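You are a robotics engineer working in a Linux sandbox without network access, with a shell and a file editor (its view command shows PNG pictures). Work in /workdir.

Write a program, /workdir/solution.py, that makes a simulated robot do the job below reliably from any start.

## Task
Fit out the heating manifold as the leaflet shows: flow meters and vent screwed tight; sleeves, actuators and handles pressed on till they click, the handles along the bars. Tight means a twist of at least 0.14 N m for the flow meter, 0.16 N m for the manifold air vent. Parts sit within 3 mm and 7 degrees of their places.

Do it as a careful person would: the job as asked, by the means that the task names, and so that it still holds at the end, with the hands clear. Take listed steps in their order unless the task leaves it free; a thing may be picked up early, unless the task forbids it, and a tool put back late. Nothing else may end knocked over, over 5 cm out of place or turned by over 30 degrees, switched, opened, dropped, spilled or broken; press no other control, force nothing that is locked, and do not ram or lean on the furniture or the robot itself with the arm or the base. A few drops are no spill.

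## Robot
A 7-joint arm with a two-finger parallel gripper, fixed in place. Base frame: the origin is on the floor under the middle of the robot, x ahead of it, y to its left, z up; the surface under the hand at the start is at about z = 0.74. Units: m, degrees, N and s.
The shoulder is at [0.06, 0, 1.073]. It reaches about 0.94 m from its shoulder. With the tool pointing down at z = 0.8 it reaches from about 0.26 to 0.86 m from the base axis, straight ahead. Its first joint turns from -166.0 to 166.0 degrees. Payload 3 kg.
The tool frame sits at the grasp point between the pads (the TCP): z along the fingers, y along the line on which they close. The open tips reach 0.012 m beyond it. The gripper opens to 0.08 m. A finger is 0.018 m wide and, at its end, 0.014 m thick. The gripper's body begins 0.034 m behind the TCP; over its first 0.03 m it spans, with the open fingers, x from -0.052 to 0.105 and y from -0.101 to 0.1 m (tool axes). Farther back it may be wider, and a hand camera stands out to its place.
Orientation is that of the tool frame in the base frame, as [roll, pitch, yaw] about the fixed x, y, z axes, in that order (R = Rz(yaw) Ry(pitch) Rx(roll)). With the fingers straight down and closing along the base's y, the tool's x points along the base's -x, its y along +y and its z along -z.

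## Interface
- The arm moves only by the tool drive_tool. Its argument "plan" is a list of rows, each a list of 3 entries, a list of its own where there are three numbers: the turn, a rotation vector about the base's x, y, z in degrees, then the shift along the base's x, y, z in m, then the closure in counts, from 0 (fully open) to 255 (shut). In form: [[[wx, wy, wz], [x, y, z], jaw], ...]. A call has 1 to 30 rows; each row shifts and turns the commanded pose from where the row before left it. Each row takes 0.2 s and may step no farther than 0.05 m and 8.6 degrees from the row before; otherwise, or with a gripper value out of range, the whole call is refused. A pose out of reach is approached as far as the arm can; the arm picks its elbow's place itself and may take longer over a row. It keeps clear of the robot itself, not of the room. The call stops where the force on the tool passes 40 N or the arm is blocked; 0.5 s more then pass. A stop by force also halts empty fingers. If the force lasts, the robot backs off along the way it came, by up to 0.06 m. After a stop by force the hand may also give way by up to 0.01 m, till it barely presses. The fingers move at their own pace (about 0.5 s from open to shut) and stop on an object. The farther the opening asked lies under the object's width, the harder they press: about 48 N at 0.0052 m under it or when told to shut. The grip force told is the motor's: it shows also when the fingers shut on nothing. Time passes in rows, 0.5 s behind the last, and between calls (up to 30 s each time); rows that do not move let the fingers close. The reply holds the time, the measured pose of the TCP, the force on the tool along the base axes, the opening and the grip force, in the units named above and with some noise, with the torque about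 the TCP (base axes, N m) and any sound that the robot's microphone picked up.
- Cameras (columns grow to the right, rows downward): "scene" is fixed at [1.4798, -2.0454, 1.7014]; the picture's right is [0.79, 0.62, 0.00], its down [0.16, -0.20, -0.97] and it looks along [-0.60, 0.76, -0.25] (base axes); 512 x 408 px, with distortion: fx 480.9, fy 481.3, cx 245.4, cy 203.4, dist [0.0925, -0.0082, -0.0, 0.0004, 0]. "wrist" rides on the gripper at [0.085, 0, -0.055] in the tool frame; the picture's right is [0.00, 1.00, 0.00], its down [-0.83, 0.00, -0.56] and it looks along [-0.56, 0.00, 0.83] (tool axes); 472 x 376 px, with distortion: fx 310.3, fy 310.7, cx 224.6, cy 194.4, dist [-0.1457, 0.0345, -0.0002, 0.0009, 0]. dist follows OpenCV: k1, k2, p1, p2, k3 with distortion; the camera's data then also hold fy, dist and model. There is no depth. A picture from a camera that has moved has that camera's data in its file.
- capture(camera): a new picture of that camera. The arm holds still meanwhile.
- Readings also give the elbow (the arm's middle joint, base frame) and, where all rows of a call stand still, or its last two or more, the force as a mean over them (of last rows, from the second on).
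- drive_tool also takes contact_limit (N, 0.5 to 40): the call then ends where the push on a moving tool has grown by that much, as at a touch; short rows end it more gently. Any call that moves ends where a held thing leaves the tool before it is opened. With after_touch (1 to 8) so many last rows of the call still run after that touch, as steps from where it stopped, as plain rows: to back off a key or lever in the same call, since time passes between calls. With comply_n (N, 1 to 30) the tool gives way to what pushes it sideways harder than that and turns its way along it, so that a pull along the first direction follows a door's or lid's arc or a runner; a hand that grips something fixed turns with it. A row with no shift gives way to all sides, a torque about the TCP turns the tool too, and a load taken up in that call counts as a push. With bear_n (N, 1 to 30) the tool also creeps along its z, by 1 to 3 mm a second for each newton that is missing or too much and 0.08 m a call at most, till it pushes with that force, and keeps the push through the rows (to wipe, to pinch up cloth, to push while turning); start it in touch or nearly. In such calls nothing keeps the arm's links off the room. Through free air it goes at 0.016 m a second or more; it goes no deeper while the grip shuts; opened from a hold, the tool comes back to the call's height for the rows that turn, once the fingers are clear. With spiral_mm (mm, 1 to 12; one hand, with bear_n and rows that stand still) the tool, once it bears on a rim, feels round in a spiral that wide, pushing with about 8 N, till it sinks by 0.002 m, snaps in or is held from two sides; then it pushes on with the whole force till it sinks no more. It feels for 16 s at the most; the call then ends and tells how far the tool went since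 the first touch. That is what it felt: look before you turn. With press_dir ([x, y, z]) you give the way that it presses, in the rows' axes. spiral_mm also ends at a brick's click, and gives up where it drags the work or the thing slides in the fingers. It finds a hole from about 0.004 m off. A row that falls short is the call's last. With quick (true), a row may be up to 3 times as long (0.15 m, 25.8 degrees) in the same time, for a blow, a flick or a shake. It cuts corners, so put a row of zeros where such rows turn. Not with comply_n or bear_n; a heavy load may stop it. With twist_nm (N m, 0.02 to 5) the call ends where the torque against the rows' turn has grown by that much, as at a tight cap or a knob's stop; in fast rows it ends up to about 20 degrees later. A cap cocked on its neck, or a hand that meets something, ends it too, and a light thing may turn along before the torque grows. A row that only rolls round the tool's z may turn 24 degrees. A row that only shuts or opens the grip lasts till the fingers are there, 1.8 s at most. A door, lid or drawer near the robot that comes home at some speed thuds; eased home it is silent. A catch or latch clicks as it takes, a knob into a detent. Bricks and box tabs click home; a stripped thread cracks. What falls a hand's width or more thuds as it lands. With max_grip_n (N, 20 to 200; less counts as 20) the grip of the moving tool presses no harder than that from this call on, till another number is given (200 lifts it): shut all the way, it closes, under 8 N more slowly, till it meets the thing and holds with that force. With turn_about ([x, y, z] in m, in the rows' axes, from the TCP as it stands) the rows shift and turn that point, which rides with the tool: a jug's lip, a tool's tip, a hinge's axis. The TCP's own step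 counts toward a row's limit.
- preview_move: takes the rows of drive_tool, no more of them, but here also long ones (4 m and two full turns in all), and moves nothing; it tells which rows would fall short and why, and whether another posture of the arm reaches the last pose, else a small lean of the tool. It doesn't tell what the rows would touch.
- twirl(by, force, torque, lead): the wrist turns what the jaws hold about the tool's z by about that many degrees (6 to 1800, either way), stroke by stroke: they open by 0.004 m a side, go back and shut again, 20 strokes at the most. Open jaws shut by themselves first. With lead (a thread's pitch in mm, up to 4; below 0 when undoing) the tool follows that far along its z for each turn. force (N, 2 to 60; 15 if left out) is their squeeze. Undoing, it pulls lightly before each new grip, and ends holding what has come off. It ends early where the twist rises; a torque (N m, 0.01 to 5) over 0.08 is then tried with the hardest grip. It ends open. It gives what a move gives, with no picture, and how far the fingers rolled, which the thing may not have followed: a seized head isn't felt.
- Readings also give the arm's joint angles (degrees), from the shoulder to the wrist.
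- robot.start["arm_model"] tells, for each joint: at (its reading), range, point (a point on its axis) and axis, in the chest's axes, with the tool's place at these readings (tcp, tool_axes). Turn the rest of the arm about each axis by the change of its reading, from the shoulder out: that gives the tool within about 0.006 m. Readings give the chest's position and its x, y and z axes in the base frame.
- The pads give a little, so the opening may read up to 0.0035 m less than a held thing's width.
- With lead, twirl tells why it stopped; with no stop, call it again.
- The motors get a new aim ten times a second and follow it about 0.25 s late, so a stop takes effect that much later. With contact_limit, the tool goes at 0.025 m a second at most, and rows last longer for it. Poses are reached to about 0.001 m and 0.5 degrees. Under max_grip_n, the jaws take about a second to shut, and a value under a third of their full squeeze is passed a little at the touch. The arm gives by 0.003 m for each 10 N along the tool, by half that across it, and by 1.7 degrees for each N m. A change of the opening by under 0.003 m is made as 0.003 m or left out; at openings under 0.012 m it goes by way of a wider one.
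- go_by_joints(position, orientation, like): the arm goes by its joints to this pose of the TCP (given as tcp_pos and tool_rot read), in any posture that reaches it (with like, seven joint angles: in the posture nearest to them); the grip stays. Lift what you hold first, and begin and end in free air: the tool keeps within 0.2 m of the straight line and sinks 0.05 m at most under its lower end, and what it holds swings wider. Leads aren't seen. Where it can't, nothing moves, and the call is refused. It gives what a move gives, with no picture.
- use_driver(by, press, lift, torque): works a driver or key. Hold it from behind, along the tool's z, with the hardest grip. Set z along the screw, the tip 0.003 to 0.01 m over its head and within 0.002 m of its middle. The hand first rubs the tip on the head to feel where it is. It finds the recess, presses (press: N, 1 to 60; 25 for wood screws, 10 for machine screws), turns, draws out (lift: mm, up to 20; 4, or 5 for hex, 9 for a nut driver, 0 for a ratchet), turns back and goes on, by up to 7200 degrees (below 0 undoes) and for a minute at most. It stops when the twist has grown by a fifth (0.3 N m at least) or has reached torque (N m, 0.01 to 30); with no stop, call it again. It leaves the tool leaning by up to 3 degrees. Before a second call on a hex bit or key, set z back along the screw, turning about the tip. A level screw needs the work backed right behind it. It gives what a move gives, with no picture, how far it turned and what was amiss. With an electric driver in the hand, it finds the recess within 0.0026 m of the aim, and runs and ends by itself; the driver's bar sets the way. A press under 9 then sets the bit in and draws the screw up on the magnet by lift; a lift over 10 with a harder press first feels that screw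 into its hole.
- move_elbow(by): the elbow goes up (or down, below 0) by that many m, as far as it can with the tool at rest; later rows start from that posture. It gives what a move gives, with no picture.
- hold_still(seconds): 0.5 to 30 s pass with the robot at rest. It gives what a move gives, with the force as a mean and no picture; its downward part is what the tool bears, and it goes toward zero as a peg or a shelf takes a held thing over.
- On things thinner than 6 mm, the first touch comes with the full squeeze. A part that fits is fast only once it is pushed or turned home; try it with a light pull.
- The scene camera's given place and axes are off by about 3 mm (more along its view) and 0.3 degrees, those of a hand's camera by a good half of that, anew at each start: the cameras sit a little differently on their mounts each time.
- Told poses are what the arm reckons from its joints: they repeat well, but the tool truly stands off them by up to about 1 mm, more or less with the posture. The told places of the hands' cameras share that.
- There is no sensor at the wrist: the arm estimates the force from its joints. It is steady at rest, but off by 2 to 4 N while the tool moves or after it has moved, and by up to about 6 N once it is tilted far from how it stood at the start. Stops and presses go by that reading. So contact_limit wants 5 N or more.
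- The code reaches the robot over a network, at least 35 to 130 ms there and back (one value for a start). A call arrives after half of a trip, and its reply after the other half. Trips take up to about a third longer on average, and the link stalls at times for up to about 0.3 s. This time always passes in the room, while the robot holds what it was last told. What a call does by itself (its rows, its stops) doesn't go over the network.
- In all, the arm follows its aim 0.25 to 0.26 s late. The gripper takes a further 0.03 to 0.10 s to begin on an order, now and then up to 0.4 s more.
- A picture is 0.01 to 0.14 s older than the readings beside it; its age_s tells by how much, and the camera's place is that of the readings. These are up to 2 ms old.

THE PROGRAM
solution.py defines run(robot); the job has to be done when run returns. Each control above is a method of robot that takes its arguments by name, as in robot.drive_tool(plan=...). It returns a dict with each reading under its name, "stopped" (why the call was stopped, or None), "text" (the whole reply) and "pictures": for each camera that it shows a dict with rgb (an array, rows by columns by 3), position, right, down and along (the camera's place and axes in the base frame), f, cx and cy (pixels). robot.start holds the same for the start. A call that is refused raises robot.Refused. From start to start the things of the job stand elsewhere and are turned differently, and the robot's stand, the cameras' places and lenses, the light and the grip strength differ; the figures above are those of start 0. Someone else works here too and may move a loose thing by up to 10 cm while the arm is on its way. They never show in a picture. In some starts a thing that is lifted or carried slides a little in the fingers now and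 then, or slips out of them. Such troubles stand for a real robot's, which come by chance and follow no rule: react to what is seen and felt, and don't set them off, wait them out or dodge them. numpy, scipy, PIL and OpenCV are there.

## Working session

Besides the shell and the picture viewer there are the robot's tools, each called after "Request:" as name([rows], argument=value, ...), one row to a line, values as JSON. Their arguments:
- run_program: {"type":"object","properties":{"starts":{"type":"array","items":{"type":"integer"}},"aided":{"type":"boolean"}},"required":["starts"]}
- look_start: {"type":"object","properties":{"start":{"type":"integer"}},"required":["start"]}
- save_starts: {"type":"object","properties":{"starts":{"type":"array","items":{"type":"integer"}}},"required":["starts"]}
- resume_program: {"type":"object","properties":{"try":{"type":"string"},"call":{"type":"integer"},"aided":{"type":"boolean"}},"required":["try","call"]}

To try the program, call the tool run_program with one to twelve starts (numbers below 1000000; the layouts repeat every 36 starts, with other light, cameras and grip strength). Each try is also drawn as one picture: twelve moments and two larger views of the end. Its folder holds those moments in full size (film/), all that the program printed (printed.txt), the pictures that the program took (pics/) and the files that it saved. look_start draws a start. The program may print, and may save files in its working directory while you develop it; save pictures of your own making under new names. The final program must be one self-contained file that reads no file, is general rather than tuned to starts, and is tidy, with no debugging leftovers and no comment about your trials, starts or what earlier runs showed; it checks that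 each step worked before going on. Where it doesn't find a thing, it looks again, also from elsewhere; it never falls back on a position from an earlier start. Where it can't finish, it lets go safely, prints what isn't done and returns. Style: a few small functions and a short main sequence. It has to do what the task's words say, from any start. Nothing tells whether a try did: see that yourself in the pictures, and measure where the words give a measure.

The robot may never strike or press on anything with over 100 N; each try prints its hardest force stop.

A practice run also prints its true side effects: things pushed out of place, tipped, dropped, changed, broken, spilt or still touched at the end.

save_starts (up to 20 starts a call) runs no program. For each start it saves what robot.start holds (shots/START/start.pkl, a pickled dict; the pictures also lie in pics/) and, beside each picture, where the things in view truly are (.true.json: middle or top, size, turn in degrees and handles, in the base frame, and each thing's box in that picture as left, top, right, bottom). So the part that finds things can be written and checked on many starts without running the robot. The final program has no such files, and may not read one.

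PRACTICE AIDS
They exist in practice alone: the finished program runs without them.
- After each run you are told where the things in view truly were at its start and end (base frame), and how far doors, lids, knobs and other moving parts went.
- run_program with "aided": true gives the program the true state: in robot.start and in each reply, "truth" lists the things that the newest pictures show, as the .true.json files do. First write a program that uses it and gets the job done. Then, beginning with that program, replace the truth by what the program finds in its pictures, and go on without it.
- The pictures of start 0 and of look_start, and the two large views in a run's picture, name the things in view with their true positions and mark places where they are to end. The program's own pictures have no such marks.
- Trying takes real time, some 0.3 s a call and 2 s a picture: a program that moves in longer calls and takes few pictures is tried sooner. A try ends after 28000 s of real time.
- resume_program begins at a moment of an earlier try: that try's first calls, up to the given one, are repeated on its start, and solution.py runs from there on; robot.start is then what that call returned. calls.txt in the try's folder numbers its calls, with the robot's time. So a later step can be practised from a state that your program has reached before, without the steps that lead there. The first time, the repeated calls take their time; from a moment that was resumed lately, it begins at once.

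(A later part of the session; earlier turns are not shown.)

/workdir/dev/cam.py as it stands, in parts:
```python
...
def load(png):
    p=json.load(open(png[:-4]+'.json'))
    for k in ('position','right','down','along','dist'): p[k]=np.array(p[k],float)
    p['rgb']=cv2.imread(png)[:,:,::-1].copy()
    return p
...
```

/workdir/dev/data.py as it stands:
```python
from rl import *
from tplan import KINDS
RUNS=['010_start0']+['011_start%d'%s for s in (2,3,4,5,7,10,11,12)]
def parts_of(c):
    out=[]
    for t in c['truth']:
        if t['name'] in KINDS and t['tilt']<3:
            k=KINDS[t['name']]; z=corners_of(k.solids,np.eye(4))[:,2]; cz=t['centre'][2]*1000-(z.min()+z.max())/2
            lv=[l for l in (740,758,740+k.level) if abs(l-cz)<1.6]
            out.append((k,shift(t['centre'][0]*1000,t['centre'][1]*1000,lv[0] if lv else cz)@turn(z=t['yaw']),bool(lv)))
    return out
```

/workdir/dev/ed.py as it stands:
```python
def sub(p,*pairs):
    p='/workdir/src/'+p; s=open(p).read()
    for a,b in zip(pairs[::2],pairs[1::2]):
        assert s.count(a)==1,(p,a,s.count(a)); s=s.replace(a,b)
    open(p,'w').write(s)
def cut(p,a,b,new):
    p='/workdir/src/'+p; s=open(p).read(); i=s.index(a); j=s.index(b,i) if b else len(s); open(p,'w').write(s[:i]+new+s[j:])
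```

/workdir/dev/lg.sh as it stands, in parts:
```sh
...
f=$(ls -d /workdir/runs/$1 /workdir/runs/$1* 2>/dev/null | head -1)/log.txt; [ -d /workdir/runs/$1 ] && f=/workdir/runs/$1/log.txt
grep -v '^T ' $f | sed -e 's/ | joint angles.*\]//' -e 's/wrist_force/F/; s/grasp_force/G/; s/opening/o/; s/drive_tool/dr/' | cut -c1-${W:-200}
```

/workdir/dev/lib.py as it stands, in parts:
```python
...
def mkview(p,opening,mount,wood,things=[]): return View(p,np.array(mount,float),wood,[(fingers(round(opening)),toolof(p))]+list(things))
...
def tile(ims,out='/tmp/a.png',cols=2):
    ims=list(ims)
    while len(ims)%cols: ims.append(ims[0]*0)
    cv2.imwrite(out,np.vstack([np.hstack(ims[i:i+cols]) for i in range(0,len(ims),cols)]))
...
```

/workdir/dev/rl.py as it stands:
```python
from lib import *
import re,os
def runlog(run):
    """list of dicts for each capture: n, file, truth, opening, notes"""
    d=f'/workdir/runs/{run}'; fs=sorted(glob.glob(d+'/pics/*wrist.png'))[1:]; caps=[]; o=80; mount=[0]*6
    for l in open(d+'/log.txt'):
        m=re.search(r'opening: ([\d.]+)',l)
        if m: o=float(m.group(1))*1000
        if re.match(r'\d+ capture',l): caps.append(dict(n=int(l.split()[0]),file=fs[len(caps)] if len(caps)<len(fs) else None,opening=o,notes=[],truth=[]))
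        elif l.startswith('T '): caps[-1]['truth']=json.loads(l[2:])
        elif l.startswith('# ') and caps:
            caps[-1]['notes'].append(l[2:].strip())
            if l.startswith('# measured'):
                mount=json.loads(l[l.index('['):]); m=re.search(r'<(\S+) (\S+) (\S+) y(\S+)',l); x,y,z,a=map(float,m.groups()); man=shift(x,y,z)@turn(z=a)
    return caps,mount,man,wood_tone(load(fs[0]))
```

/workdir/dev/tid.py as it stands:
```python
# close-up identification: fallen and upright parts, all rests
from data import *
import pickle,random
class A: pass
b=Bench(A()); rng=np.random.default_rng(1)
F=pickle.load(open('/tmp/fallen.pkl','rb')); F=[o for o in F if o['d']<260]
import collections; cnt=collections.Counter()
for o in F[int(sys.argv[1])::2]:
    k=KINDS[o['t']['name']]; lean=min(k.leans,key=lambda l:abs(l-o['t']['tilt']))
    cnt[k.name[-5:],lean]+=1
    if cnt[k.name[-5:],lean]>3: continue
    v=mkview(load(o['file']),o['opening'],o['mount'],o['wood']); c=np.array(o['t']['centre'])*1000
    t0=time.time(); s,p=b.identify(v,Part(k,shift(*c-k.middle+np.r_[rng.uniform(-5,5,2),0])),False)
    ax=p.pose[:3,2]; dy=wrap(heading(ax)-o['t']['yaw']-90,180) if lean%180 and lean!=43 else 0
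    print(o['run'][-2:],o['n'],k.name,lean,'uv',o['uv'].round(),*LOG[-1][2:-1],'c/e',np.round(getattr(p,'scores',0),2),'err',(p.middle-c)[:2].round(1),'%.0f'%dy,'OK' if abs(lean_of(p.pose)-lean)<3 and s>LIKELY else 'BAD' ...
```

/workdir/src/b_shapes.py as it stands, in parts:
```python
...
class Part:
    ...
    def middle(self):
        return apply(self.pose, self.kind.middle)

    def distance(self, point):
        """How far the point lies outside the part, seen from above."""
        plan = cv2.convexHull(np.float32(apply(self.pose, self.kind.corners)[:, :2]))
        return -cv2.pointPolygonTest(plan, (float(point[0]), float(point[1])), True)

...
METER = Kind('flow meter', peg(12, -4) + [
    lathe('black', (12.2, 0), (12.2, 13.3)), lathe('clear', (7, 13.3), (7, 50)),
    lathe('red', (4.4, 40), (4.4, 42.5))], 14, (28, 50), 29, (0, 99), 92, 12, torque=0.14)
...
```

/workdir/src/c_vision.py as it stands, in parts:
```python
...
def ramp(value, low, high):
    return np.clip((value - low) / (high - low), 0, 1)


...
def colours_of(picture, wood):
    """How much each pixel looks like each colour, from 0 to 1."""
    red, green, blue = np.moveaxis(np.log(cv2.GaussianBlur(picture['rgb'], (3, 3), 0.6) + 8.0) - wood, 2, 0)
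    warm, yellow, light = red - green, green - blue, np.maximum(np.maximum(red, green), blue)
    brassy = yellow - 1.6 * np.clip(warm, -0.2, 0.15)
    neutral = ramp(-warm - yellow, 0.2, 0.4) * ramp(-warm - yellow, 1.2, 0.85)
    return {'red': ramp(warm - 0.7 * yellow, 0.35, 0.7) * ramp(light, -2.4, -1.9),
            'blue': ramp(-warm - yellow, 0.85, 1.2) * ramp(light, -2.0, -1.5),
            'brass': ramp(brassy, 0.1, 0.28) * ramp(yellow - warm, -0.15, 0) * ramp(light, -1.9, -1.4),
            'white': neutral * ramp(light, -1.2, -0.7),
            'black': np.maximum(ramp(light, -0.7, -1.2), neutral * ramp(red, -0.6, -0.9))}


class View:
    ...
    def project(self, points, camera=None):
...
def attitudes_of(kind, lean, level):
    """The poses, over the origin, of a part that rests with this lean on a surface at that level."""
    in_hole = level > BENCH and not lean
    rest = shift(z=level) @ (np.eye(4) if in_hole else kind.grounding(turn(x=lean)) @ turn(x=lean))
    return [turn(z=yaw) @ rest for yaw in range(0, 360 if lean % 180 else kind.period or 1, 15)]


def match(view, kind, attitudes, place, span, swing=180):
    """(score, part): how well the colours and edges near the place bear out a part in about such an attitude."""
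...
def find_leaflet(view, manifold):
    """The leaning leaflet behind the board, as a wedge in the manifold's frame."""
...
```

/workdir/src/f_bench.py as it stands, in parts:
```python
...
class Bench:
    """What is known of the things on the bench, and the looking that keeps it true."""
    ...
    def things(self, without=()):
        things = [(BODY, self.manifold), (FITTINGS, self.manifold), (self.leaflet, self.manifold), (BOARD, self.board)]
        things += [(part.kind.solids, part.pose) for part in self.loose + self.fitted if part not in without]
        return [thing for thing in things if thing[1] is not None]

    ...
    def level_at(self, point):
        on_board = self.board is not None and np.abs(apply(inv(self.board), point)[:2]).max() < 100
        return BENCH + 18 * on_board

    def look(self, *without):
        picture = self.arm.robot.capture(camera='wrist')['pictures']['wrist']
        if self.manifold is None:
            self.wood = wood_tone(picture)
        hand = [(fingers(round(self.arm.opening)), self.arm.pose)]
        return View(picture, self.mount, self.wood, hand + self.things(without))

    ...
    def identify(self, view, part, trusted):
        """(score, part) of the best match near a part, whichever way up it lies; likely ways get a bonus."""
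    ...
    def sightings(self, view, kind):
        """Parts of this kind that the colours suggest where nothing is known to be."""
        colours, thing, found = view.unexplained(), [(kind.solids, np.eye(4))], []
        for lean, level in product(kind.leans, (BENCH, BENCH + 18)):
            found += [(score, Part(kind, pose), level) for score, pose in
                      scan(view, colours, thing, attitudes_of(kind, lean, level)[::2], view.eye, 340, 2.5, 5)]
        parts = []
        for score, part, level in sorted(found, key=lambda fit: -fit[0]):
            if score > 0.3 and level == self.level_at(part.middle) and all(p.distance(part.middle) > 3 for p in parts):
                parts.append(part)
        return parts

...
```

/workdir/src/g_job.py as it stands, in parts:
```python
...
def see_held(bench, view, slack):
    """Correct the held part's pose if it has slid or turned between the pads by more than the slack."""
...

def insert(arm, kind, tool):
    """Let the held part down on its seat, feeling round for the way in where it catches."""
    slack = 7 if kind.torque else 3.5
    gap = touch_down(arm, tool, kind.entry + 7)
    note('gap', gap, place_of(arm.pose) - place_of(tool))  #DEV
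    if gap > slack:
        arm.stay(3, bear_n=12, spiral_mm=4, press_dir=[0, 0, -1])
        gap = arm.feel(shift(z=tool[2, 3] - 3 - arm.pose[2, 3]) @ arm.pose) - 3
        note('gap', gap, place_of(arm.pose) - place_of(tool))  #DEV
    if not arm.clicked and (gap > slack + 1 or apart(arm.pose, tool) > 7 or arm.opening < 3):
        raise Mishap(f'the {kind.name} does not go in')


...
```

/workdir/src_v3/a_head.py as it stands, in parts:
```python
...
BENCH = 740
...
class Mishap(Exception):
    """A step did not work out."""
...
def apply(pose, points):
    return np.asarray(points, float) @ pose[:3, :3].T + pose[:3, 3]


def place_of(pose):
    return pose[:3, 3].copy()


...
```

View /tmp/b.png

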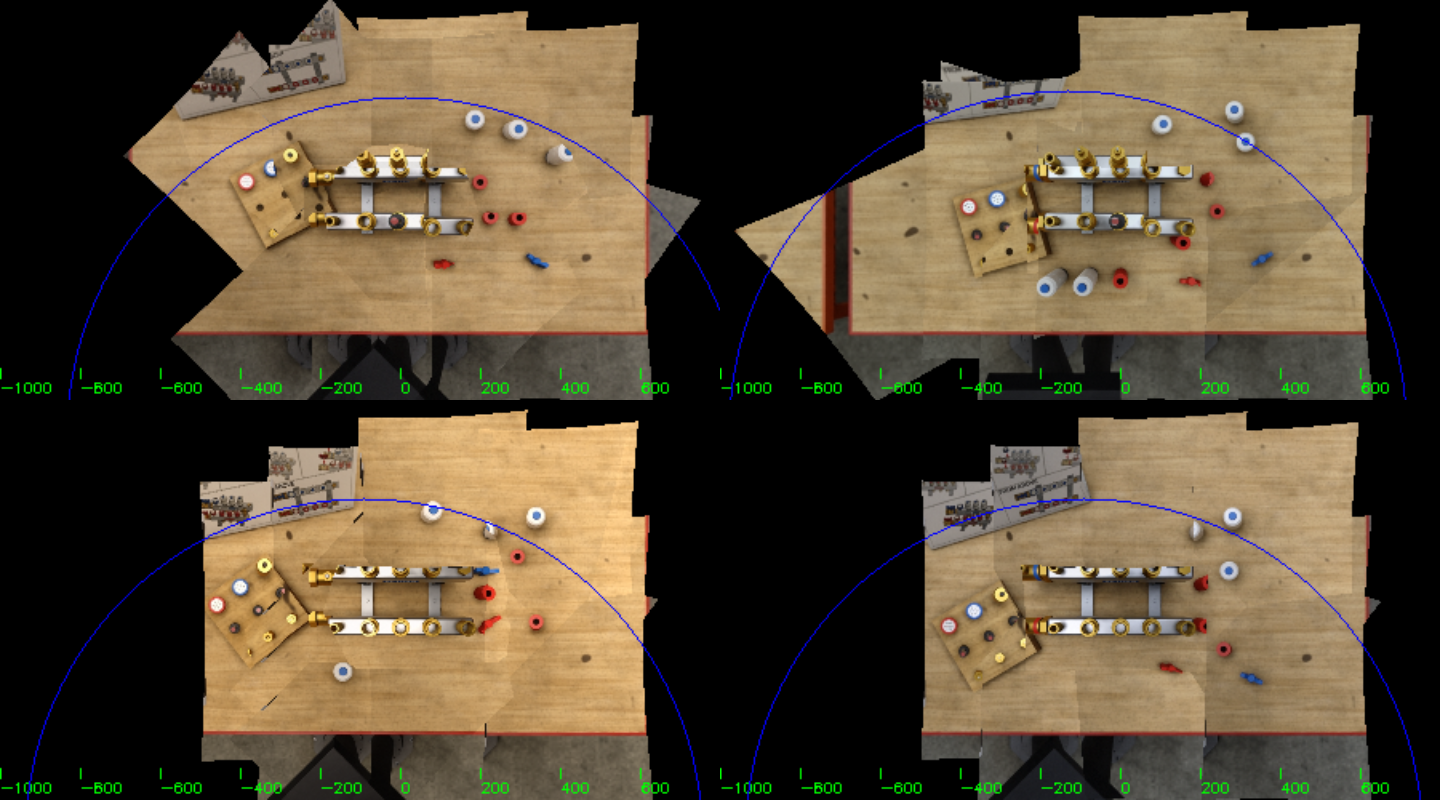

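```bash
cd /workdir/dev && python3 - <<'E'
from ed import *
sub('f_bench.py',"""            if score > 0.3 and level == self.level_at(part.middle) and all(p.distance(part.middle) > 3 for p in parts):
""","""            if score > 0.3 and level == self.level_at(part.middle) and all(p.distance(part.middle) > 3 for p in parts):
""","""        on_board = self.board is not None and np.abs(apply(inv(self.board), point)[:2]).max() < 100
        return BENCH + 18 * on_board
""","""        \"\"\"The height of the board or the bench there; 0 on the bench's red rim and beyond.\"\"\"
        x, y, _ = apply(inv(self.manifold), point)
        on_board = self.board is not None and np.abs(apply(inv(self.board), point)[:2]).max() < 100
        return BENCH + 18 * on_board if -668 < x < 603 and y > -318 else 0
""")
E
cd ..; for r in 015_start1 015_start6 015_start11 015_start16; do echo $r; grep -E "^[0-9]+ twirl" runs/$r/log.txt | sed -e 's/ | joint angles.*\] *|/ |/' -e "s/{'by': 900, 'force': 20, //; s/, 'lead': 1.5}//; s/wrist_force/F/; s/ | opening.*grasp_force: [0-9.]*//" | cut -c1-250; done
```

```text
015_start1
168 twirl 'torque': 0.203 t=474.3 p=[583.0, -185.2, 864.6] r=[-179.6, -0.6, 89.4] F: [0.8, 0.6, -0.1] | mean force: [0.81, 0.48, -0.15] | fingers rolled: 900.0 | strokes: 6
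169 twirl 'torque': 0.203 t=499.4 p=[582.9, -186.1, 865.1] r=[-179.9, -0.7, 96.4] F: [-0.8, 0.1, 0.4] | mean force: [-0.84, 0.07, 0.41] | fingers rolled: 220.0 | strokes: 3 | stopped: the twist at the wrist rose to the torque asked for
185 twirl 'torque': 0.203 t=574.8 p=[583.2, -131.0, 864.1] r=[179.7, 0.0, 89.3] F: [0.0, 1.4, -1.6] | mean force: [-0.1, 1.35, -1.61] | fingers rolled: 900.0 | strokes: 6
189 twirl 'torque': 0.203 t=607.9 p=[583.6, -129.9, 864.7] r=[-179.9, 0.8, -154.4] F: [-0.2, 0.5, -0.1] | stopped: the force on the tool passed its limit at 40 N (the readings are from after the stop); the commanded pose is now the measured one | fin
193 twirl 'torque': 0.18200000000000002 t=646.8 p=[587.0, -129.0, 865.8] r=[179.6, 0.9, -160.9] F: [-0.1, 0.1, -1.5] | stopped: the force on the tool passed its limit at 40 N (the readings are from after the stop); the commanded pose is now the measu
197 twirl 'torque': 0.18200000000000002 t=667.5 p=[582.9, -128.6, 864.8] r=[179.9, -1.1, 88.9] F: [-2.8, 1.8, 1.9] | stopped: the force on the tool passed its limit at 40 N (the readings are from after the stop); the commanded pose is now the measure
201 twirl 'torque': 0.168 t=694.2 p=[580.3, -130.0, 865.9] r=[-179.9, 0.2, 177.3] F: [0.2, 0.5, -0.3] | mean force: [0.08, 0.52, -0.33] | fingers rolled: 78.0 | strokes: 3 | stopped: the twist at the wrist rose to the torque asked for
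252 twirl 'torque': 0.203 t=854.4 p=[583.3, -75.4, 864.4] r=[179.7, 0.3, 89.0] F: [0.0, -0.7, 0.3] | mean force: [0.06, -0.51, 0.41] | fingers rolled: 900.0 | strokes: 6
253 twirl 'torque': 0.203 t=893.7 p=[583.2, -75.5, 864.5] r=[-179.9, 0.8, -179.9] F: [-0.6, 0.0, -0.5] | mean force: [-0.68, -0.08, -0.41] | fingers rolled: 234.0 | strokes: 5 | stopped: the twist at the wrist rose to the torque asked for
269 twirl 'torque': 0.23199999999999998 t=973.9 p=[583.1, -243.3, 866.1] r=[180.0, 0.7, 89.2] F: [-1.1, 0.7, 0.3] | mean force: [-1.05, 0.85, 0.2] | fingers rolled: 900.0 | strokes: 6
270 twirl 'torque': 0.23199999999999998 t=999.4 p=[583.0, -243.1, 866.4] r=[-179.1, 0.4, 153.4] F: [-1.0, 0.0, -0.6] | mean force: [-1.01, 0.05, -0.55] | fingers rolled: 158.0 | strokes: 3 | stopped: the twist at the wrist rose to the torque asked fo
015_start6
191 twirl 'torque': 0.203 t=495.2 p=[542.5, 281.9, 862.6] r=[-179.8, 0.8, 134.4] F: [-1.1, -3.4, -0.5] | mean force: [-0.89, -2.3, -0.86] | fingers rolled: 900.0 | strokes: 6
193 twirl 'torque': 0.203 t=528.9 p=[543.1, 281.8, 861.9] r=[-179.7, 0.2, -162.2] F: [-1.1, -0.9, -3.0] | mean force: [-0.95, -0.82, -3.06] | fingers rolled: 166.0 | strokes: 4 | stopped: the twist at the wrist rose to the torque asked for
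211 twirl 'torque': 0.203 t=606.0 p=[503.8, 320.5, 861.8] r=[-180.0, 0.3, 134.4] F: [-0.9, -1.0, -1.7] | mean force: [-1.03, -0.46, -1.45] | fingers rolled: 900.0 | strokes: 6
215 twirl 'torque': 0.203 t=632.1 p=[504.3, 320.4, 861.2] r=[-180.0, 0.1, -165.5] F: [-1.7, 0.8, -1.2] | mean force: [-1.7, 0.75, -1.47] | fingers rolled: 166.0 | strokes: 3 | stopped: the twist at the wrist rose to the torque asked for
236 twirl 'torque': 0.203 t=718.2 p=[464.7, 359.3, 861.7] r=[-179.7, -0.7, 135.5] F: [-0.4, -1.4, -0.6] | mean force: [-0.72, -1.15, -0.98] | fingers rolled: 900.0 | strokes: 6
240 twirl 'torque': 0.203 t=743.8 p=[465.1, 359.2, 861.4] r=[179.8, -0.8, -174.1] F: [0.2, -2.9, -1.4] | mean force: [-0.06, -2.63, -1.41] | fingers rolled: 181.0 | strokes: 3 | stopped: the twist at the wrist rose to the torque asked for
259 twirl 'torque': 0.23199999999999998 t=845.9 p=[583.4, 241.1, 862.8] r=[-179.7, 0.1, 135.0] F: [-2.5, 0.3, -2.2] | mean force: [-1.82, -0.3, -2.23] | fingers rolled: 900.0 | strokes: 6
261 twirl 'torque': 0.23199999999999998 t=871.9 p=[584.1, 240.9, 862.4] r=[-179.0, 0.0, -161.7] F: [-1.3, -0.2, -2.8] | mean force: [-1.46, -0.18, -2.84] | fingers rolled: 158.0 | strokes: 3 | stopped: the twist at the wrist rose to the torque asked 
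015_start11
141 twirl 'torque': 0.203 t=348.1 p=[542.9, 281.1, 862.0] r=[-179.6, -0.6, 134.5] F: [1.2, -0.4, 0.7] | mean force: [0.95, -0.35, 0.88] | fingers rolled: 900.0 | strokes: 6
143 twirl 'torque': 0.203 t=374.1 p=[543.0, 281.1, 862.1] r=[-179.8, -0.8, 123.9] F: [0.8, -0.9, 0.2] | mean force: [0.8, -0.87, 0.16] | fingers rolled: 200.0 | strokes: 3 | stopped: the twist at the wrist rose to the torque asked for
162 twirl 'torque': 0.203 t=454.2 p=[503.8, 320.3, 863.2] r=[-179.7, 0.8, 134.4] F: [0.2, -1.2, 0.7] | mean force: [0.28, -0.86, 0.46] | fingers rolled: 900.0 | strokes: 6
164 twirl 'torque': 0.203 t=479.4 p=[504.1, 319.8, 862.8] r=[-179.6, 0.4, 154.8] F: [0.7, -0.6, 0.6] | mean force: [0.72, -0.65, 0.59] | fingers rolled: 167.0 | strokes: 3 | stopped: the twist at the wrist rose to the torque asked for
182 twirl 'torque': 0.203 t=556.3 p=[465.3, 358.7, 863.3] r=[-179.5, -0.4, 134.2] F: [-0.3, -0.9, 0.5] | mean force: [0.02, -0.64, 0.89] | fingers rolled: 900.0 | strokes: 6
183 twirl 'torque': 0.203 t=590.1 p=[465.4, 359.2, 863.1] r=[179.8, -1.1, -127.6] F: [0.1, 0.5, 0.9] | mean force: [0.03, 0.46, 0.88] | fingers rolled: 260.0 | strokes: 4 | stopped: the twist at the wrist rose to the torque asked for
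395 twirl 'torque': 0.23199999999999998 t=1093.0 p=[584.2, 240.0, 864.8] r=[-180.0, 0.3, 134.3] F: [-0.1, -0.9, 0.8] | mean force: [-0.11, -0.67, 0.68] | fingers rolled: 900.0 | strokes: 6
397 twirl 'torque': 0.23199999999999998 t=1119.3 p=[584.1, 240.1, 864.5] r=[-179.8, 0.5, -162.7] F: [0.9, -0.5, 1.1] | mean force: [0.89, -0.53, 0.99] | fingers rolled: 166.0 | strokes: 3 | stopped: the twist at the wrist rose to the torque asked for
015_start16
125 twirl 'torque': 0.203 t=289.6 p=[472.2, 351.2, 862.4] r=[180.0, 0.7, 133.7] F: [-1.3, -0.1, 1.0] | mean force: [-1.41, 0.07, 0.97] | fingers rolled: 900.0 | strokes: 6
126 twirl 'torque': 0.203 t=313.1 p=[472.6, 351.3, 861.9] r=[-179.9, 0.4, -178.8] F: [-1.9, -1.8, 0.6] | mean force: [-1.82, -1.83, 0.58] | fingers rolled: 167.0 | strokes: 3 | stopped: the twist at the wrist rose to the torque asked for
146 twirl 'torque': 0.203 t=390.9 p=[432.7, 390.5, 862.7] r=[-179.3, 0.4, 134.2] F: [-2.1, 0.8, -0.5] | mean force: [-1.95, 0.96, -0.48] | fingers rolled: 900.0 | strokes: 6
148 twirl 'torque': 0.203 t=414.9 p=[433.7, 390.2, 862.6] r=[-179.9, -0.1, -178.5] F: [-1.5, -0.4, -0.5] | mean force: [-1.49, -0.39, -0.46] | fingers rolled: 171.0 | strokes: 3 | stopped: the twist at the wrist rose to the torque asked for
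```

```bash
cd /workdir && python3 - <<'E'
import glob,re
for f in sorted(glob.glob('runs/0*/log.txt')):
    g=None; n=0
    for l in open(f):
        m=re.search(r"t=([\d.]+) p=\[([^\]]*)\]",l)
        if m and 'max_grip_n' in l: g=(float(m.group(1)),m.group(2)); n+=1
        if m and 'left the tool' in l: print(f.split('/')[1],'grip#',n,'dt %.1f'%(float(m.group(1))-g[0]),'from',g[1],'to',m.group(2),re.search(r"'plan': \d+",l).group(0),re.search(r'in row \d+',l).group(0))
    print('   ',f.split('/')[1],'grips',n) if f.split('/')[1]>'011' else None
E
```

```text
    011_start10 grips 12
011_start11 grip# 7 dt 1.4 from 415.2, 228.0, 773.8 to 414.4, 227.9, 889.7 'plan': 5 in row 4
011_start11 grip# 11 dt 2.9 from 556.3, 76.7, 753.3 to 528.1, 132.9, 969.4 'plan': 23 in row 5
    011_start11 grips 11
    011_start12 grips 8
    011_start2 grips 11
    011_start3 grips 10
    011_start4 grips 13
    011_start5 grips 12
    011_start7 grips 9
    012_start36 grips 9
    012_start41 grips 10
    012_start46 grips 11
012_start47 grip# 7 dt 1.5 from 760.3, 241.3, 773.5 to 759.9, 241.0, 953.9 'plan': 5 in row 5
    012_start47 grips 10
    014_start0 grips 18
    014_start1 grips 8
014_start16 grip# 1 dt 2.7 from 785.3, 358.0, 775.0 to 785.3, 358.2, 970.3 'plan': 4 in row 4
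    014_start16 grips 4
014_start4 grip# 15 dt 3.0 from 527.8, 207.4, 758.7 to 527.0, 206.8, 970.3 'plan': 5 in row 5
    014_start4 grips 19
    015_start1 grips 20
015_start11 grip# 8 dt 2.9 from 363.8, 610.6, 789.8 to 395.3, 557.0, 886.2 'plan': 24 in row 6
015_start11 grip# 9 dt 32.1 from 404.9, 541.7, 762.2 to 404.5, 541.9, 850.0 'plan': 21 in row 3
    015_start11 grips 22
    015_start16 grips 5
    015_start6 grips 18
```

```bash
cd /workdir/dev && python3 - <<'E'
from ed import *
sub('g_job.py',"""                insert(arm, kind, tool)
                if kind.clicks:
""","""                insert(arm, kind, tool)
                if kind.period == 180 and not arm.clicked and see_held(bench, bench.look(), 3):
                    raise Mishap(f'the {kind.name} is not along the bar')
                if kind.clicks:
""")
E
cat tsurvey.py | head -30; python3 tid.py 0 > /tmp/t0.txt 2>&1 & python3 tid.py 1 > /tmp/t1.txt 2>&1; wait; cat /tmp/t0.txt /tmp/t1.txt | grep -c OK;  cat /tmp/t0.txt /tmp/t1.txt | grep -E "BAD|Error|meter 99"
```

```text
from data import *
class A: pass
def report(b,truths):
    T=[t for t in truths.values() if t['name'] in KINDS and t['centre'][2]>0.7]; out=[]; used=set()
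    for p in b.loose:
        d=[norm(np.array(t['centre'])*1000-p.middle)+100*(KINDS[t['name']] is not p.kind) for t in T]; i=int(np.argmin(d)); used.add(i)
        ok=d[i]<6 and abs(T[i]['tilt']-lean_of(p.pose))<6
        if not ok: out.append('WRONG %s l%.0f d%.0f(t%d) %s at %s'%(p.kind.name,lean_of(p.pose),d[i],T[i]['tilt'],np.round(p.scores,2),p.middle.round()))
    out+=['MISS %s t%d %s'%(t['name'],t['tilt'],t['centre']) for i,t in enumerate(T) if i not in used]
    return '%d found, min %s; '%(len(b.loose),sorted([(round(float(p.scores[0]+2*p.scores[1]),2),p.kind.name[-6:]) for p in b.loose])[:3])+'; '.join(out)
for run in sys.argv[1:]:
    caps,mount,man,wood=runlog(run); man=shift(*man[:2,3],740)@turn(z=yaw_of(man))
    groups=[[]]
    for c in caps:
        if not c['file']: continue
        p=load(c['file'])
        if 1140<p['position'][2]*1000<1180 and p['along'][2]<-0.99: groups[-1].append((c,p))
        elif groups[-1]: groups.append([])
    groups=[g for g in groups if g]; board=None
    if run.startswith('012'): groups=[groups[0]]+[g for g in groups[1:] if len(g)==4 and g[0][0]['truth']][-1:]
    for g in (groups if run.startswith('012') else groups[:1]):
        b=Bench(A()); b.manifold=man; b.board=board; truths={}; t0=time.time()
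        for c,p in g:
            for t in c['truth']: truths[t['name'],tuple(np.round(np.array(t['centre'])*50))]=t
            v=mkview(p,80,mount,wood,b.things()); b.study(v)
            if not b.missing(): break
        board=b.board; print(run,g[0][0]['n'],len(g),'%.0fs'%(time.time()-t0),report(b,truths),flush=True)
0
ValueError: not enough values to unpack (expected 2, got 0)
    raise LinAlgError('%d-dimensional array given. Array must be '
numpy.linalg.LinAlgError: 0-dimensional array given. Array must be at least two-dimensional
ValueError: not enough values to unpack (expected 2, got 0)
    raise LinAlgError('%d-dimensional array given. Array must be '
numpy.linalg.LinAlgError: 0-dimensional array given. Array must be at least two-dimensional
```

```bash
cd /workdir/dev && python3 - <<'E'
from ed import *
sub('f_bench.py',"""        \"\"\"The height of the board or the bench there; 0 on the bench's red rim and beyond.\"\"\"
        x, y, _ = apply(inv(self.manifold), point)
""","","return BENCH + 18 * on_board if -668 < x < 603 and y > -318 else 0","return BENCH + 18 * on_board",
"""            if score > 0.3 and level == self.level_at(part.middle) and all(p.distance(part.middle) > 3 for p in parts):
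""","""            x, y, _ = apply(inv(self.manifold), part.middle)
            possible = -668 < x < 603 and y > -318 and level == self.level_at(part.middle)      # within the red rim
            if score > 0.3 and possible and all(other.distance(part.middle) > 3 for other in parts):
""")
E
python3 tid.py 0 > /tmp/t0.txt 2>&1 & python3 tid.py 1 > /tmp/t1.txt 2>&1; wait; cat /tmp/t0.txt /tmp/t1.txt | grep -c OK;  cat /tmp/t0.txt /tmp/t1.txt | grep -E "BAD|Error|meter 99"; python3 tsurvey.py 011_start2 011_start3 011_start4 011_start5 012_start36 012_start41 > /tmp/t0.txt 2>&1 & python3 tsurvey.py 011_start7 011_start10 011_start11 011_start12 012_start46 012_start47 > /tmp/t1.txt 2>&1; wait; cat /tmp/t0.txt /tmp/t1.txt | cut -c1-330
```

```text
43
36 76 flow meter 99 uv [265. 243.] 0:0.70 98:0.46 c/e [0.21 0.24] err [-8.6 12.7] 69 BAD 0.3s
36 139 flow meter 99 uv [165.  27.] 0:1.06 98:1.77 c/e [0.63 0.57] err [-0.3 -0.6] 13 OK 0.2s
36 153 flow meter 99 uv [184. 142.] 0:0.85 98:1.57 c/e [0.69 0.44] err [-0.3 -0.9] 13 OK 0.3s
36 153 air vent 88 uv [174. 247.] 0:0.62 87:0.82 c/e [0.46 0.18] err [-0.6 -0.3] 2 BAD 0.4s
36 153 sleeve 180 uv [259. 216.] 0:1.13 90:0.76 179:1.27 c/e [0.57 0.28] err [ 1.  -0.4] 0 BAD 0.3s
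41 134 flow meter 99 uv [111. 257.] 0:0.99 98:1.69 c/e [0.63 0.53] err [ 0.1 -1. ] -8 OK 0.3s
41 147 air vent 88 uv [111. 271.] 0:0.59 88:1.11 c/e [0.6  0.26] err [ 2.8 -7.1] 1 BAD 0.3s
41 177 air vent 88 uv [295. 302.] 0:0.31 88:0.44 c/e [0.1  0.19] err [-19.   -1.5] 82 BAD 0.3s
41 215 actuator 90 uv [ 66. 328.] 0:0.59 89:1.02 179:1.14 c/e [0.45 0.34] err [-4.1  3.4] 30 BAD 0.3s
46 118 flow meter 99 uv [161. 282.] 0:0.28 98:0.86 c/e [0.41 0.22] err [-10.7  -8.1] -87 BAD 0.2s
46 201 flow meter 99 uv [41. 68.] 0:0.79 98:1.14 c/e [0.54 0.3 ] err [-6.   4.2] -1 BAD 0.3s
11 247 actuator 180 uv [ 68. 146.] 0:1.18 90:1.15 179:1.21 c/e [0.44 0.37] err [ 8.9 -4.2] 0 BAD 0.4s
011_start2 14 8 25s 17 found, min [(1.38, 'insert'), (1.4, 'insert'), (1.47, 'insert')]; 
011_start3 14 8 27s 17 found, min [(1.53, 'insert'), (1.53, 'insert'), (1.76, ' meter')]; 
011_start4 14 2 26s 17 found, min [(1.3, 'insert'), (1.39, 'insert'), (1.52, 'insert')]; 
011_start5 14 8 28s 17 found, min [(1.46, 'insert'), (1.49, 'insert'), (1.51, 'insert')]; 
012_start36 20 8 35s 17 found, min [(1.53, 'insert'), (1.53, 'insert'), (1.54, 'insert')]; 
012_start41 21 8 29s 17 found, min [(1.46, 'insert'), (1.48, 'insert'), (1.74, 'r vent')]; 
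012_start41 188 4 49s 14 found, min [(1.4, 'insert'), (1.43, ' meter'), (1.46, 'insert')]; MISS valve insert t0 [0.209, 0.596, 0.761]; MISS flow meter t0 [0.292, 0.645, 0.777]
011_start7 14 8 34s 17 found, min [(1.49, ' meter'), (1.49, 'insert'), (1.53, 'insert')]; 
011_start10 14 8 28s 17 found, min [(1.32, 'insert'), (1.52, 'insert'), (1.62, ' meter')]; 
011_start11 14 8 36s 16 found, min [(1.23, ' meter'), (1.34, 'insert'), (1.41, 'insert')]; WRONG red thermometer l0 d7(t0) [0.62 0.68] at [296. 721. 757.]; MISS flow meter t0 [0.27, 0.633, 0.777]
011_start12 14 7 28s 17 found, min [(1.5, 'insert'), (1.53, 'insert'), (1.61, 'r vent')]; 
012_start46 21 2 26s 17 found, min [(1.57, 'insert'), (1.63, 'insert'), (1.64, 'insert')]; 
012_start46 181 4 61s 15 found, min [(1.43, 'insert'), (1.44, ' meter'), (1.46, 'insert')]; MISS flow meter t99 [0.301, 0.352, 0.751]
012_start47 22 8 33s 16 found, min [(1.24, ' meter'), (1.4, 'insert'), (1.41, ' meter')]; MISS flow meter t0 [0.27, 0.633, 0.777]
```

```bash
cd /workdir/dev && python3 - <<'E'
from data import *
ims=[]
for run,n in (('011_start11',14),('012_start47',22),('015_start11',26)):
    caps,mount,man,wood=runlog(run); c=[c for c in caps if c['n']==n][0]; v=mkview(load(c['file']),80,mount,wood)
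    for k,p,ok in parts_of(c):
        if k is METER:
            s,q=match(v,METER,attitudes_of(METER,0,758),apply(p,k.middle),10); u,w=np.int32(v.project([apply(p,(0,0,13))])[0])
            t=(np.log(cv2.GaussianBlur(v.lens['rgb'],(3,3),0.6)+8.0)-wood)[w,u-10:u+11:2]
            print(run,'%.2f'%s,np.round(q.scores,2),'red',t[:,0].round(1),'cool',(t[:,2]-t[:,0]).round(1))
            ims+=[cv2.resize(x[w-25:u*0+w+25,u-25:u+25],(200,200),interpolation=cv2.INTER_NEAREST) for x in (v.lens['rgb'][:,:,::-1],np.uint8(np.dstack([v.colours['black'],v.colours['black'],np.maximum(v.colours['black'],v.colours['red'])])*255))]
tile(ims,cols=6)
E
```

```text
011_start11 1.59 [0.38 0.61] red [-0.4 -0.8 -0.5 -0.3 -0.4 -0.6 -0.7 -1.  -1.2 -1.2 -0.6] cool [-0.1 -0.   0.1 -0.  -0.1 -0.2 -0.1 -0.   0.3  0.  -0.3]
011_start11 1.15 [0.26 0.77] red [-0.3 -0.6 -0.2  0.   0.  -0.1 -0.6 -1.  -1.2 -1.1 -0.5] cool [-0.1  0.2  0.3  0.2  0.  -0.   0.   0.2  0.3  0.1 -0.2]
011_start11 0.78 [0.17 0.79] red [-0.3 -0.8 -1.  -0.8 -0.6 -0.5 -0.6 -0.9 -1.  -0.9 -0.5] cool [-0.1  0.1  0.4  0.3  0.1  0.1  0.1  0.2  0.4  0.3 -0.1]
012_start47 0.91 [0.2  0.68] red [-0.2 -0.6 -0.6 -0.5 -0.5 -0.6 -0.6 -0.7 -0.9 -1.  -0.7] cool [-0.1  0.2  0.2  0.1 -0.  -0.1 -0.1 -0.   0.2  0.2 -0.3]
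012_start47 0.85 [0.19 0.77] red [-0.6 -0.3  0.   0.1  0.1 -0.2 -0.9 -1.2 -1.1 -1.  -0.4] cool [ 0.   0.3  0.3  0.2  0.2  0.2  0.2  0.3  0.4 -0.1 -0.3]
012_start47 0.70 [0.16 0.8 ] red [-0.5 -0.8 -0.6 -0.3 -0.2 -0.4 -0.8 -1.  -1.  -0.8 -0.3] cool [ 0.1  0.4  0.3  0.2  0.1  0.1  0.1  0.2  0.3  0.  -0.2]
015_start11 1.75 [0.47 0.64] red [-0.5 -1.  -0.9 -0.6 -0.6 -0.8 -0.8 -0.9 -1.3 -1.5 -0.9] cool [-0.2 -0.1  0.  -0.1 -0.2 -0.3 -0.2 -0.1  0.1  0.  -0.3]
015_start11 1.31 [0.29 0.78] red [-0.5 -0.7 -0.3 -0.1 -0.1 -0.3 -0.8 -1.3 -1.2 -1.2 -0.6] cool [-0.1  0.2  0.3  0.2  0.1  0.1  0.1  0.3  0.4  0.1 -0.2]
015_start11 0.99 [0.22 0.78] red [-0.5 -1.  -1.1 -0.8 -0.5 -0.5 -0.8 -1.1 -1.1 -1.  -0.6] cool [-0.1  0.2  0.4  0.2  0.1  0.1  0.   0.2  0.4  0.2 -0.1]
```

View /tmp/a.png

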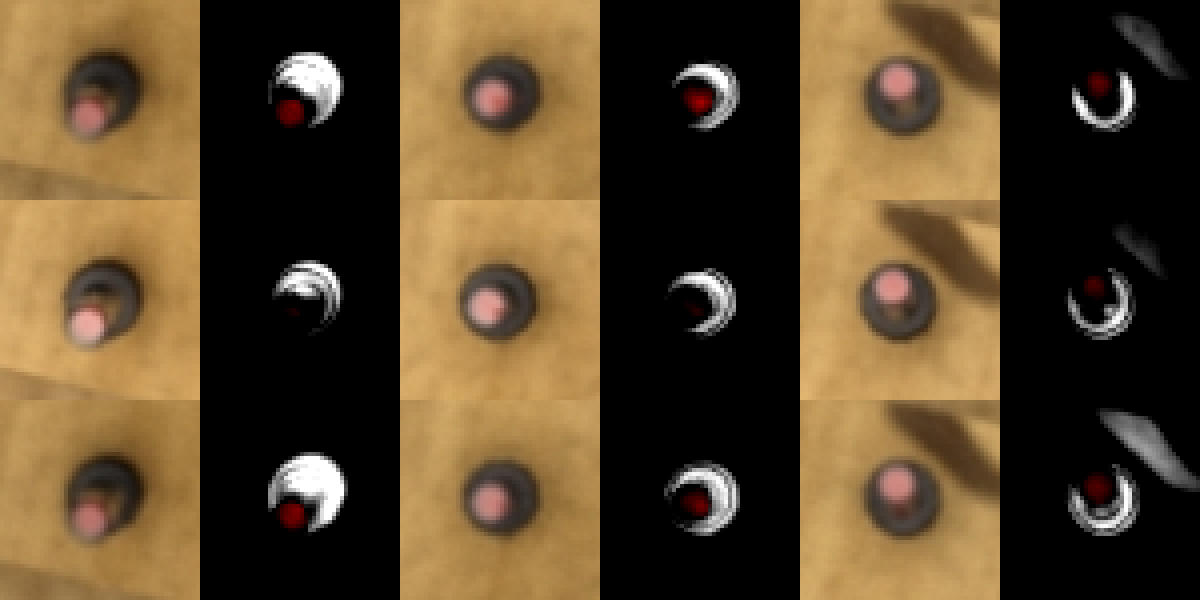

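```bash
cd /workdir/dev && cat > tm3.py <<'E'
from data import *
import lib,pickle
class A: pass
def variant(lo,hi,c0,c1,r0):
    def colours_of(picture, wood):
        red, green, blue = np.moveaxis(np.log(cv2.GaussianBlur(picture['rgb'], (3, 3), 0.6) + 8.0) - wood, 2, 0)
        out=orig(picture,wood); light=np.maximum(np.maximum(red, green), blue); cool=blue-red
        out['black']=np.maximum(ramp(light,-0.7,-1.2),ramp(cool,c0,c1)*ramp(cool,1.2,0.85)*ramp(red,lo,hi))
        out['red']=ramp(red-green-0.7*(green-blue),r0,r0+0.35)*ramp(light,-2.4,-1.9)
        return out
    return colours_of
orig=lib.colours_of
D=[]
for run in ['011_start11','012_start47','015_start11','015_start6','015_start16','011_start7','011_start3','012_start46']:
    caps,mount,man,wood=runlog(run)
    for c in caps[:14]:
        p=load(c['file'])
        if 1140<p['position'][2]*1000<1180 and p['along'][2]<-0.99: D.append((run,c,p,mount,man,wood))
D=[d for i,d in enumerate(D) if i==0 or D[i-1][0]!=d[0] or D[i-2][0]!=d[0]]
for par in eval(sys.argv[1]):
    lib.colours_of=variant(*par); pos=[]; neg=[]
    for run,c,p,mount,man,wood in D:
        b=Bench(A()); b.manifold=man; v=mkview(p,80,mount,wood,b.things()); b.leaflet=find_leaflet(v,man); v=mkview(p,80,mount,wood,b.things())
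        ps=parts_of(c); ms=[q for k,q,ok in ps if k is METER and ok]
        for q in ms:
            uv=v.project([place_of(q)])[0]
            if 30<uv[0]<440 and 30<uv[1]<270: pos.append(match(v,METER,attitudes_of(METER,0,758),place_of(q),10)[0])
        for q in b.sightings(v,METER):
            if all(norm(q.middle[:2]-m[:2,3])>35 for m in ms): neg.append(b.identify(v,q,False)[0])
    print(par,'pos',np.round(sorted(pos)[:8],2),np.median(pos).round(2),'neg',len(neg),np.round(sorted(neg)[-5:],2),flush=True)
E
python3 tm3.py '[(-0.6,-0.9,0.2,0.4,0.35),(-0.5,-0.8,0.05,0.25,0.35),(-0.5,-0.8,0.05,0.25,0.25)]' > /tmp/t0.txt 2>&1 & python3 tm3.py '[(-0.4,-0.7,0,0.2,0.35),(-0.4,-0.7,-0.1,0.15,0.25),(-0.4,-0.7,0,0.2,0.2)]'; wait; cat /tmp/t0.txt
```

```text
(-0.4, -0.7, 0, 0.2, 0.35) pos [1.51 1.61 1.63 1.64 1.65 1.74 1.77 1.8 ] 1.91 neg 72 [0.92 0.94 0.96 0.97 0.97]
(-0.4, -0.7, -0.1, 0.15, 0.25) pos [1.76 1.78 1.87 1.9  1.98 1.98 1.99 2.01] 2.07 neg 72 [0.93 0.96 0.96 1.01 1.05]
(-0.4, -0.7, 0, 0.2, 0.2) pos [1.77 1.78 1.89 1.92 1.98 1.99 2.01 2.02] 2.08 neg 74 [0.91 0.95 0.96 0.97 1.05]
(-0.6, -0.9, 0.2, 0.4, 0.35) pos [0.7  0.78 0.85 0.91 0.99 1.15 1.19 1.27] 1.55 neg 77 [0.92 0.94 0.96 0.97 0.97]
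(-0.5, -0.8, 0.05, 0.25, 0.35) pos [1.34 1.35 1.37 1.41 1.54 1.63 1.66 1.7 ] 1.84 neg 74 [0.92 0.94 0.96 0.97 0.97]
(-0.5, -0.8, 0.05, 0.25, 0.25) pos [1.54 1.6  1.67 1.71 1.73 1.84 1.87 1.92] 1.97 neg 76 [0.93 0.96 0.96 1.01 1.05]
```

```bash
cd /workdir/dev && python3 - <<'E'
from ed import *
sub('c_vision.py',"""    brassy = yellow - 1.6 * np.clip(warm, -0.2, 0.15)
    neutral = ramp(-warm - yellow, 0.2, 0.4) * ramp(-warm - yellow, 1.2, 0.85)
""","""    brassy, cool = yellow - 1.6 * np.clip(warm, -0.2, 0.15), blue - red
    grey = ramp(cool, 0, 0.2) * ramp(cool, 1.2, 0.85)
""","0.35, 0.7) * ramp(light, -2.4","0.3, 0.65) * ramp(light, -2.4","ramp(-warm - yellow, 0.85, 1.2)","ramp(cool, 0.85, 1.2)",
"neutral * ramp(light, -1.2, -0.7)","grey * ramp(cool, 0.2, 0.4) * ramp(light, -1.2, -0.7)","neutral * ramp(red, -0.6, -0.9)","grey * ramp(red, -0.4, -0.7)")
E
python3 tid.py 0 > /tmp/t0.txt 2>&1 & python3 tid.py 1 > /tmp/t1.txt 2>&1; wait; cat /tmp/t0.txt /tmp/t1.txt | grep -c OK; python3 tsurvey.py 011_start2 011_start3 011_start4 011_start5 012_start36 012_start41 > /tmp/t0.txt 2>&1 & python3 tsurvey.py 011_start7 011_start10 011_start11 011_start12 012_start46 012_start47 > /tmp/t1.txt 2>&1; wait; cat /tmp/t0.txt /tmp/t1.txt | cut -c1-230; cd ..; python3 dev/build.py
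```

```text
43
011_start2 14 8 27s 17 found, min [(1.38, 'insert'), (1.4, 'insert'), (1.47, 'insert')]; 
011_start3 14 8 28s 17 found, min [(1.53, 'insert'), (1.53, 'insert'), (1.78, 'insert')]; 
011_start4 14 2 28s 17 found, min [(1.3, 'insert'), (1.39, 'insert'), (1.52, 'insert')]; 
011_start5 14 8 28s 17 found, min [(1.46, 'insert'), (1.49, 'insert'), (1.51, 'insert')]; 
012_start36 20 8 28s 17 found, min [(1.53, 'insert'), (1.53, 'insert'), (1.54, 'insert')]; 
012_start41 21 8 28s 17 found, min [(1.46, 'insert'), (1.48, 'insert'), (1.79, 'r vent')]; 
012_start41 188 4 49s 14 found, min [(1.4, ' meter'), (1.4, 'insert'), (1.46, 'insert')]; MISS valve insert t0 [0.209, 0.596, 0.761]; MISS flow meter t0 [0.292, 0.645, 0.777]
011_start7 14 8 29s 17 found, min [(1.49, 'insert'), (1.53, 'insert'), (1.59, 'insert')]; 
011_start10 14 8 28s 17 found, min [(1.32, 'insert'), (1.52, 'insert'), (1.64, 'insert')]; 
011_start11 14 8 27s 17 found, min [(1.34, 'insert'), (1.41, 'insert'), (1.57, 'insert')]; WRONG red thermometer l0 d7(t0) [0.65 0.68] at [296. 721. 757.]
011_start12 14 7 27s 17 found, min [(1.5, 'insert'), (1.53, 'insert'), (1.65, 'insert')]; 
012_start46 21 2 26s 17 found, min [(1.57, 'insert'), (1.63, 'insert'), (1.64, 'insert')]; 
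012_start46 181 4 60s 15 found, min [(1.43, 'insert'), (1.46, 'insert'), (1.49, 'insert')]; MISS flow meter t99 [0.301, 0.352, 0.751]
012_start47 22 8 24s 17 found, min [(1.4, 'insert'), (1.46, 'r vent'), (1.59, 'insert')]; 
1349 lines
```

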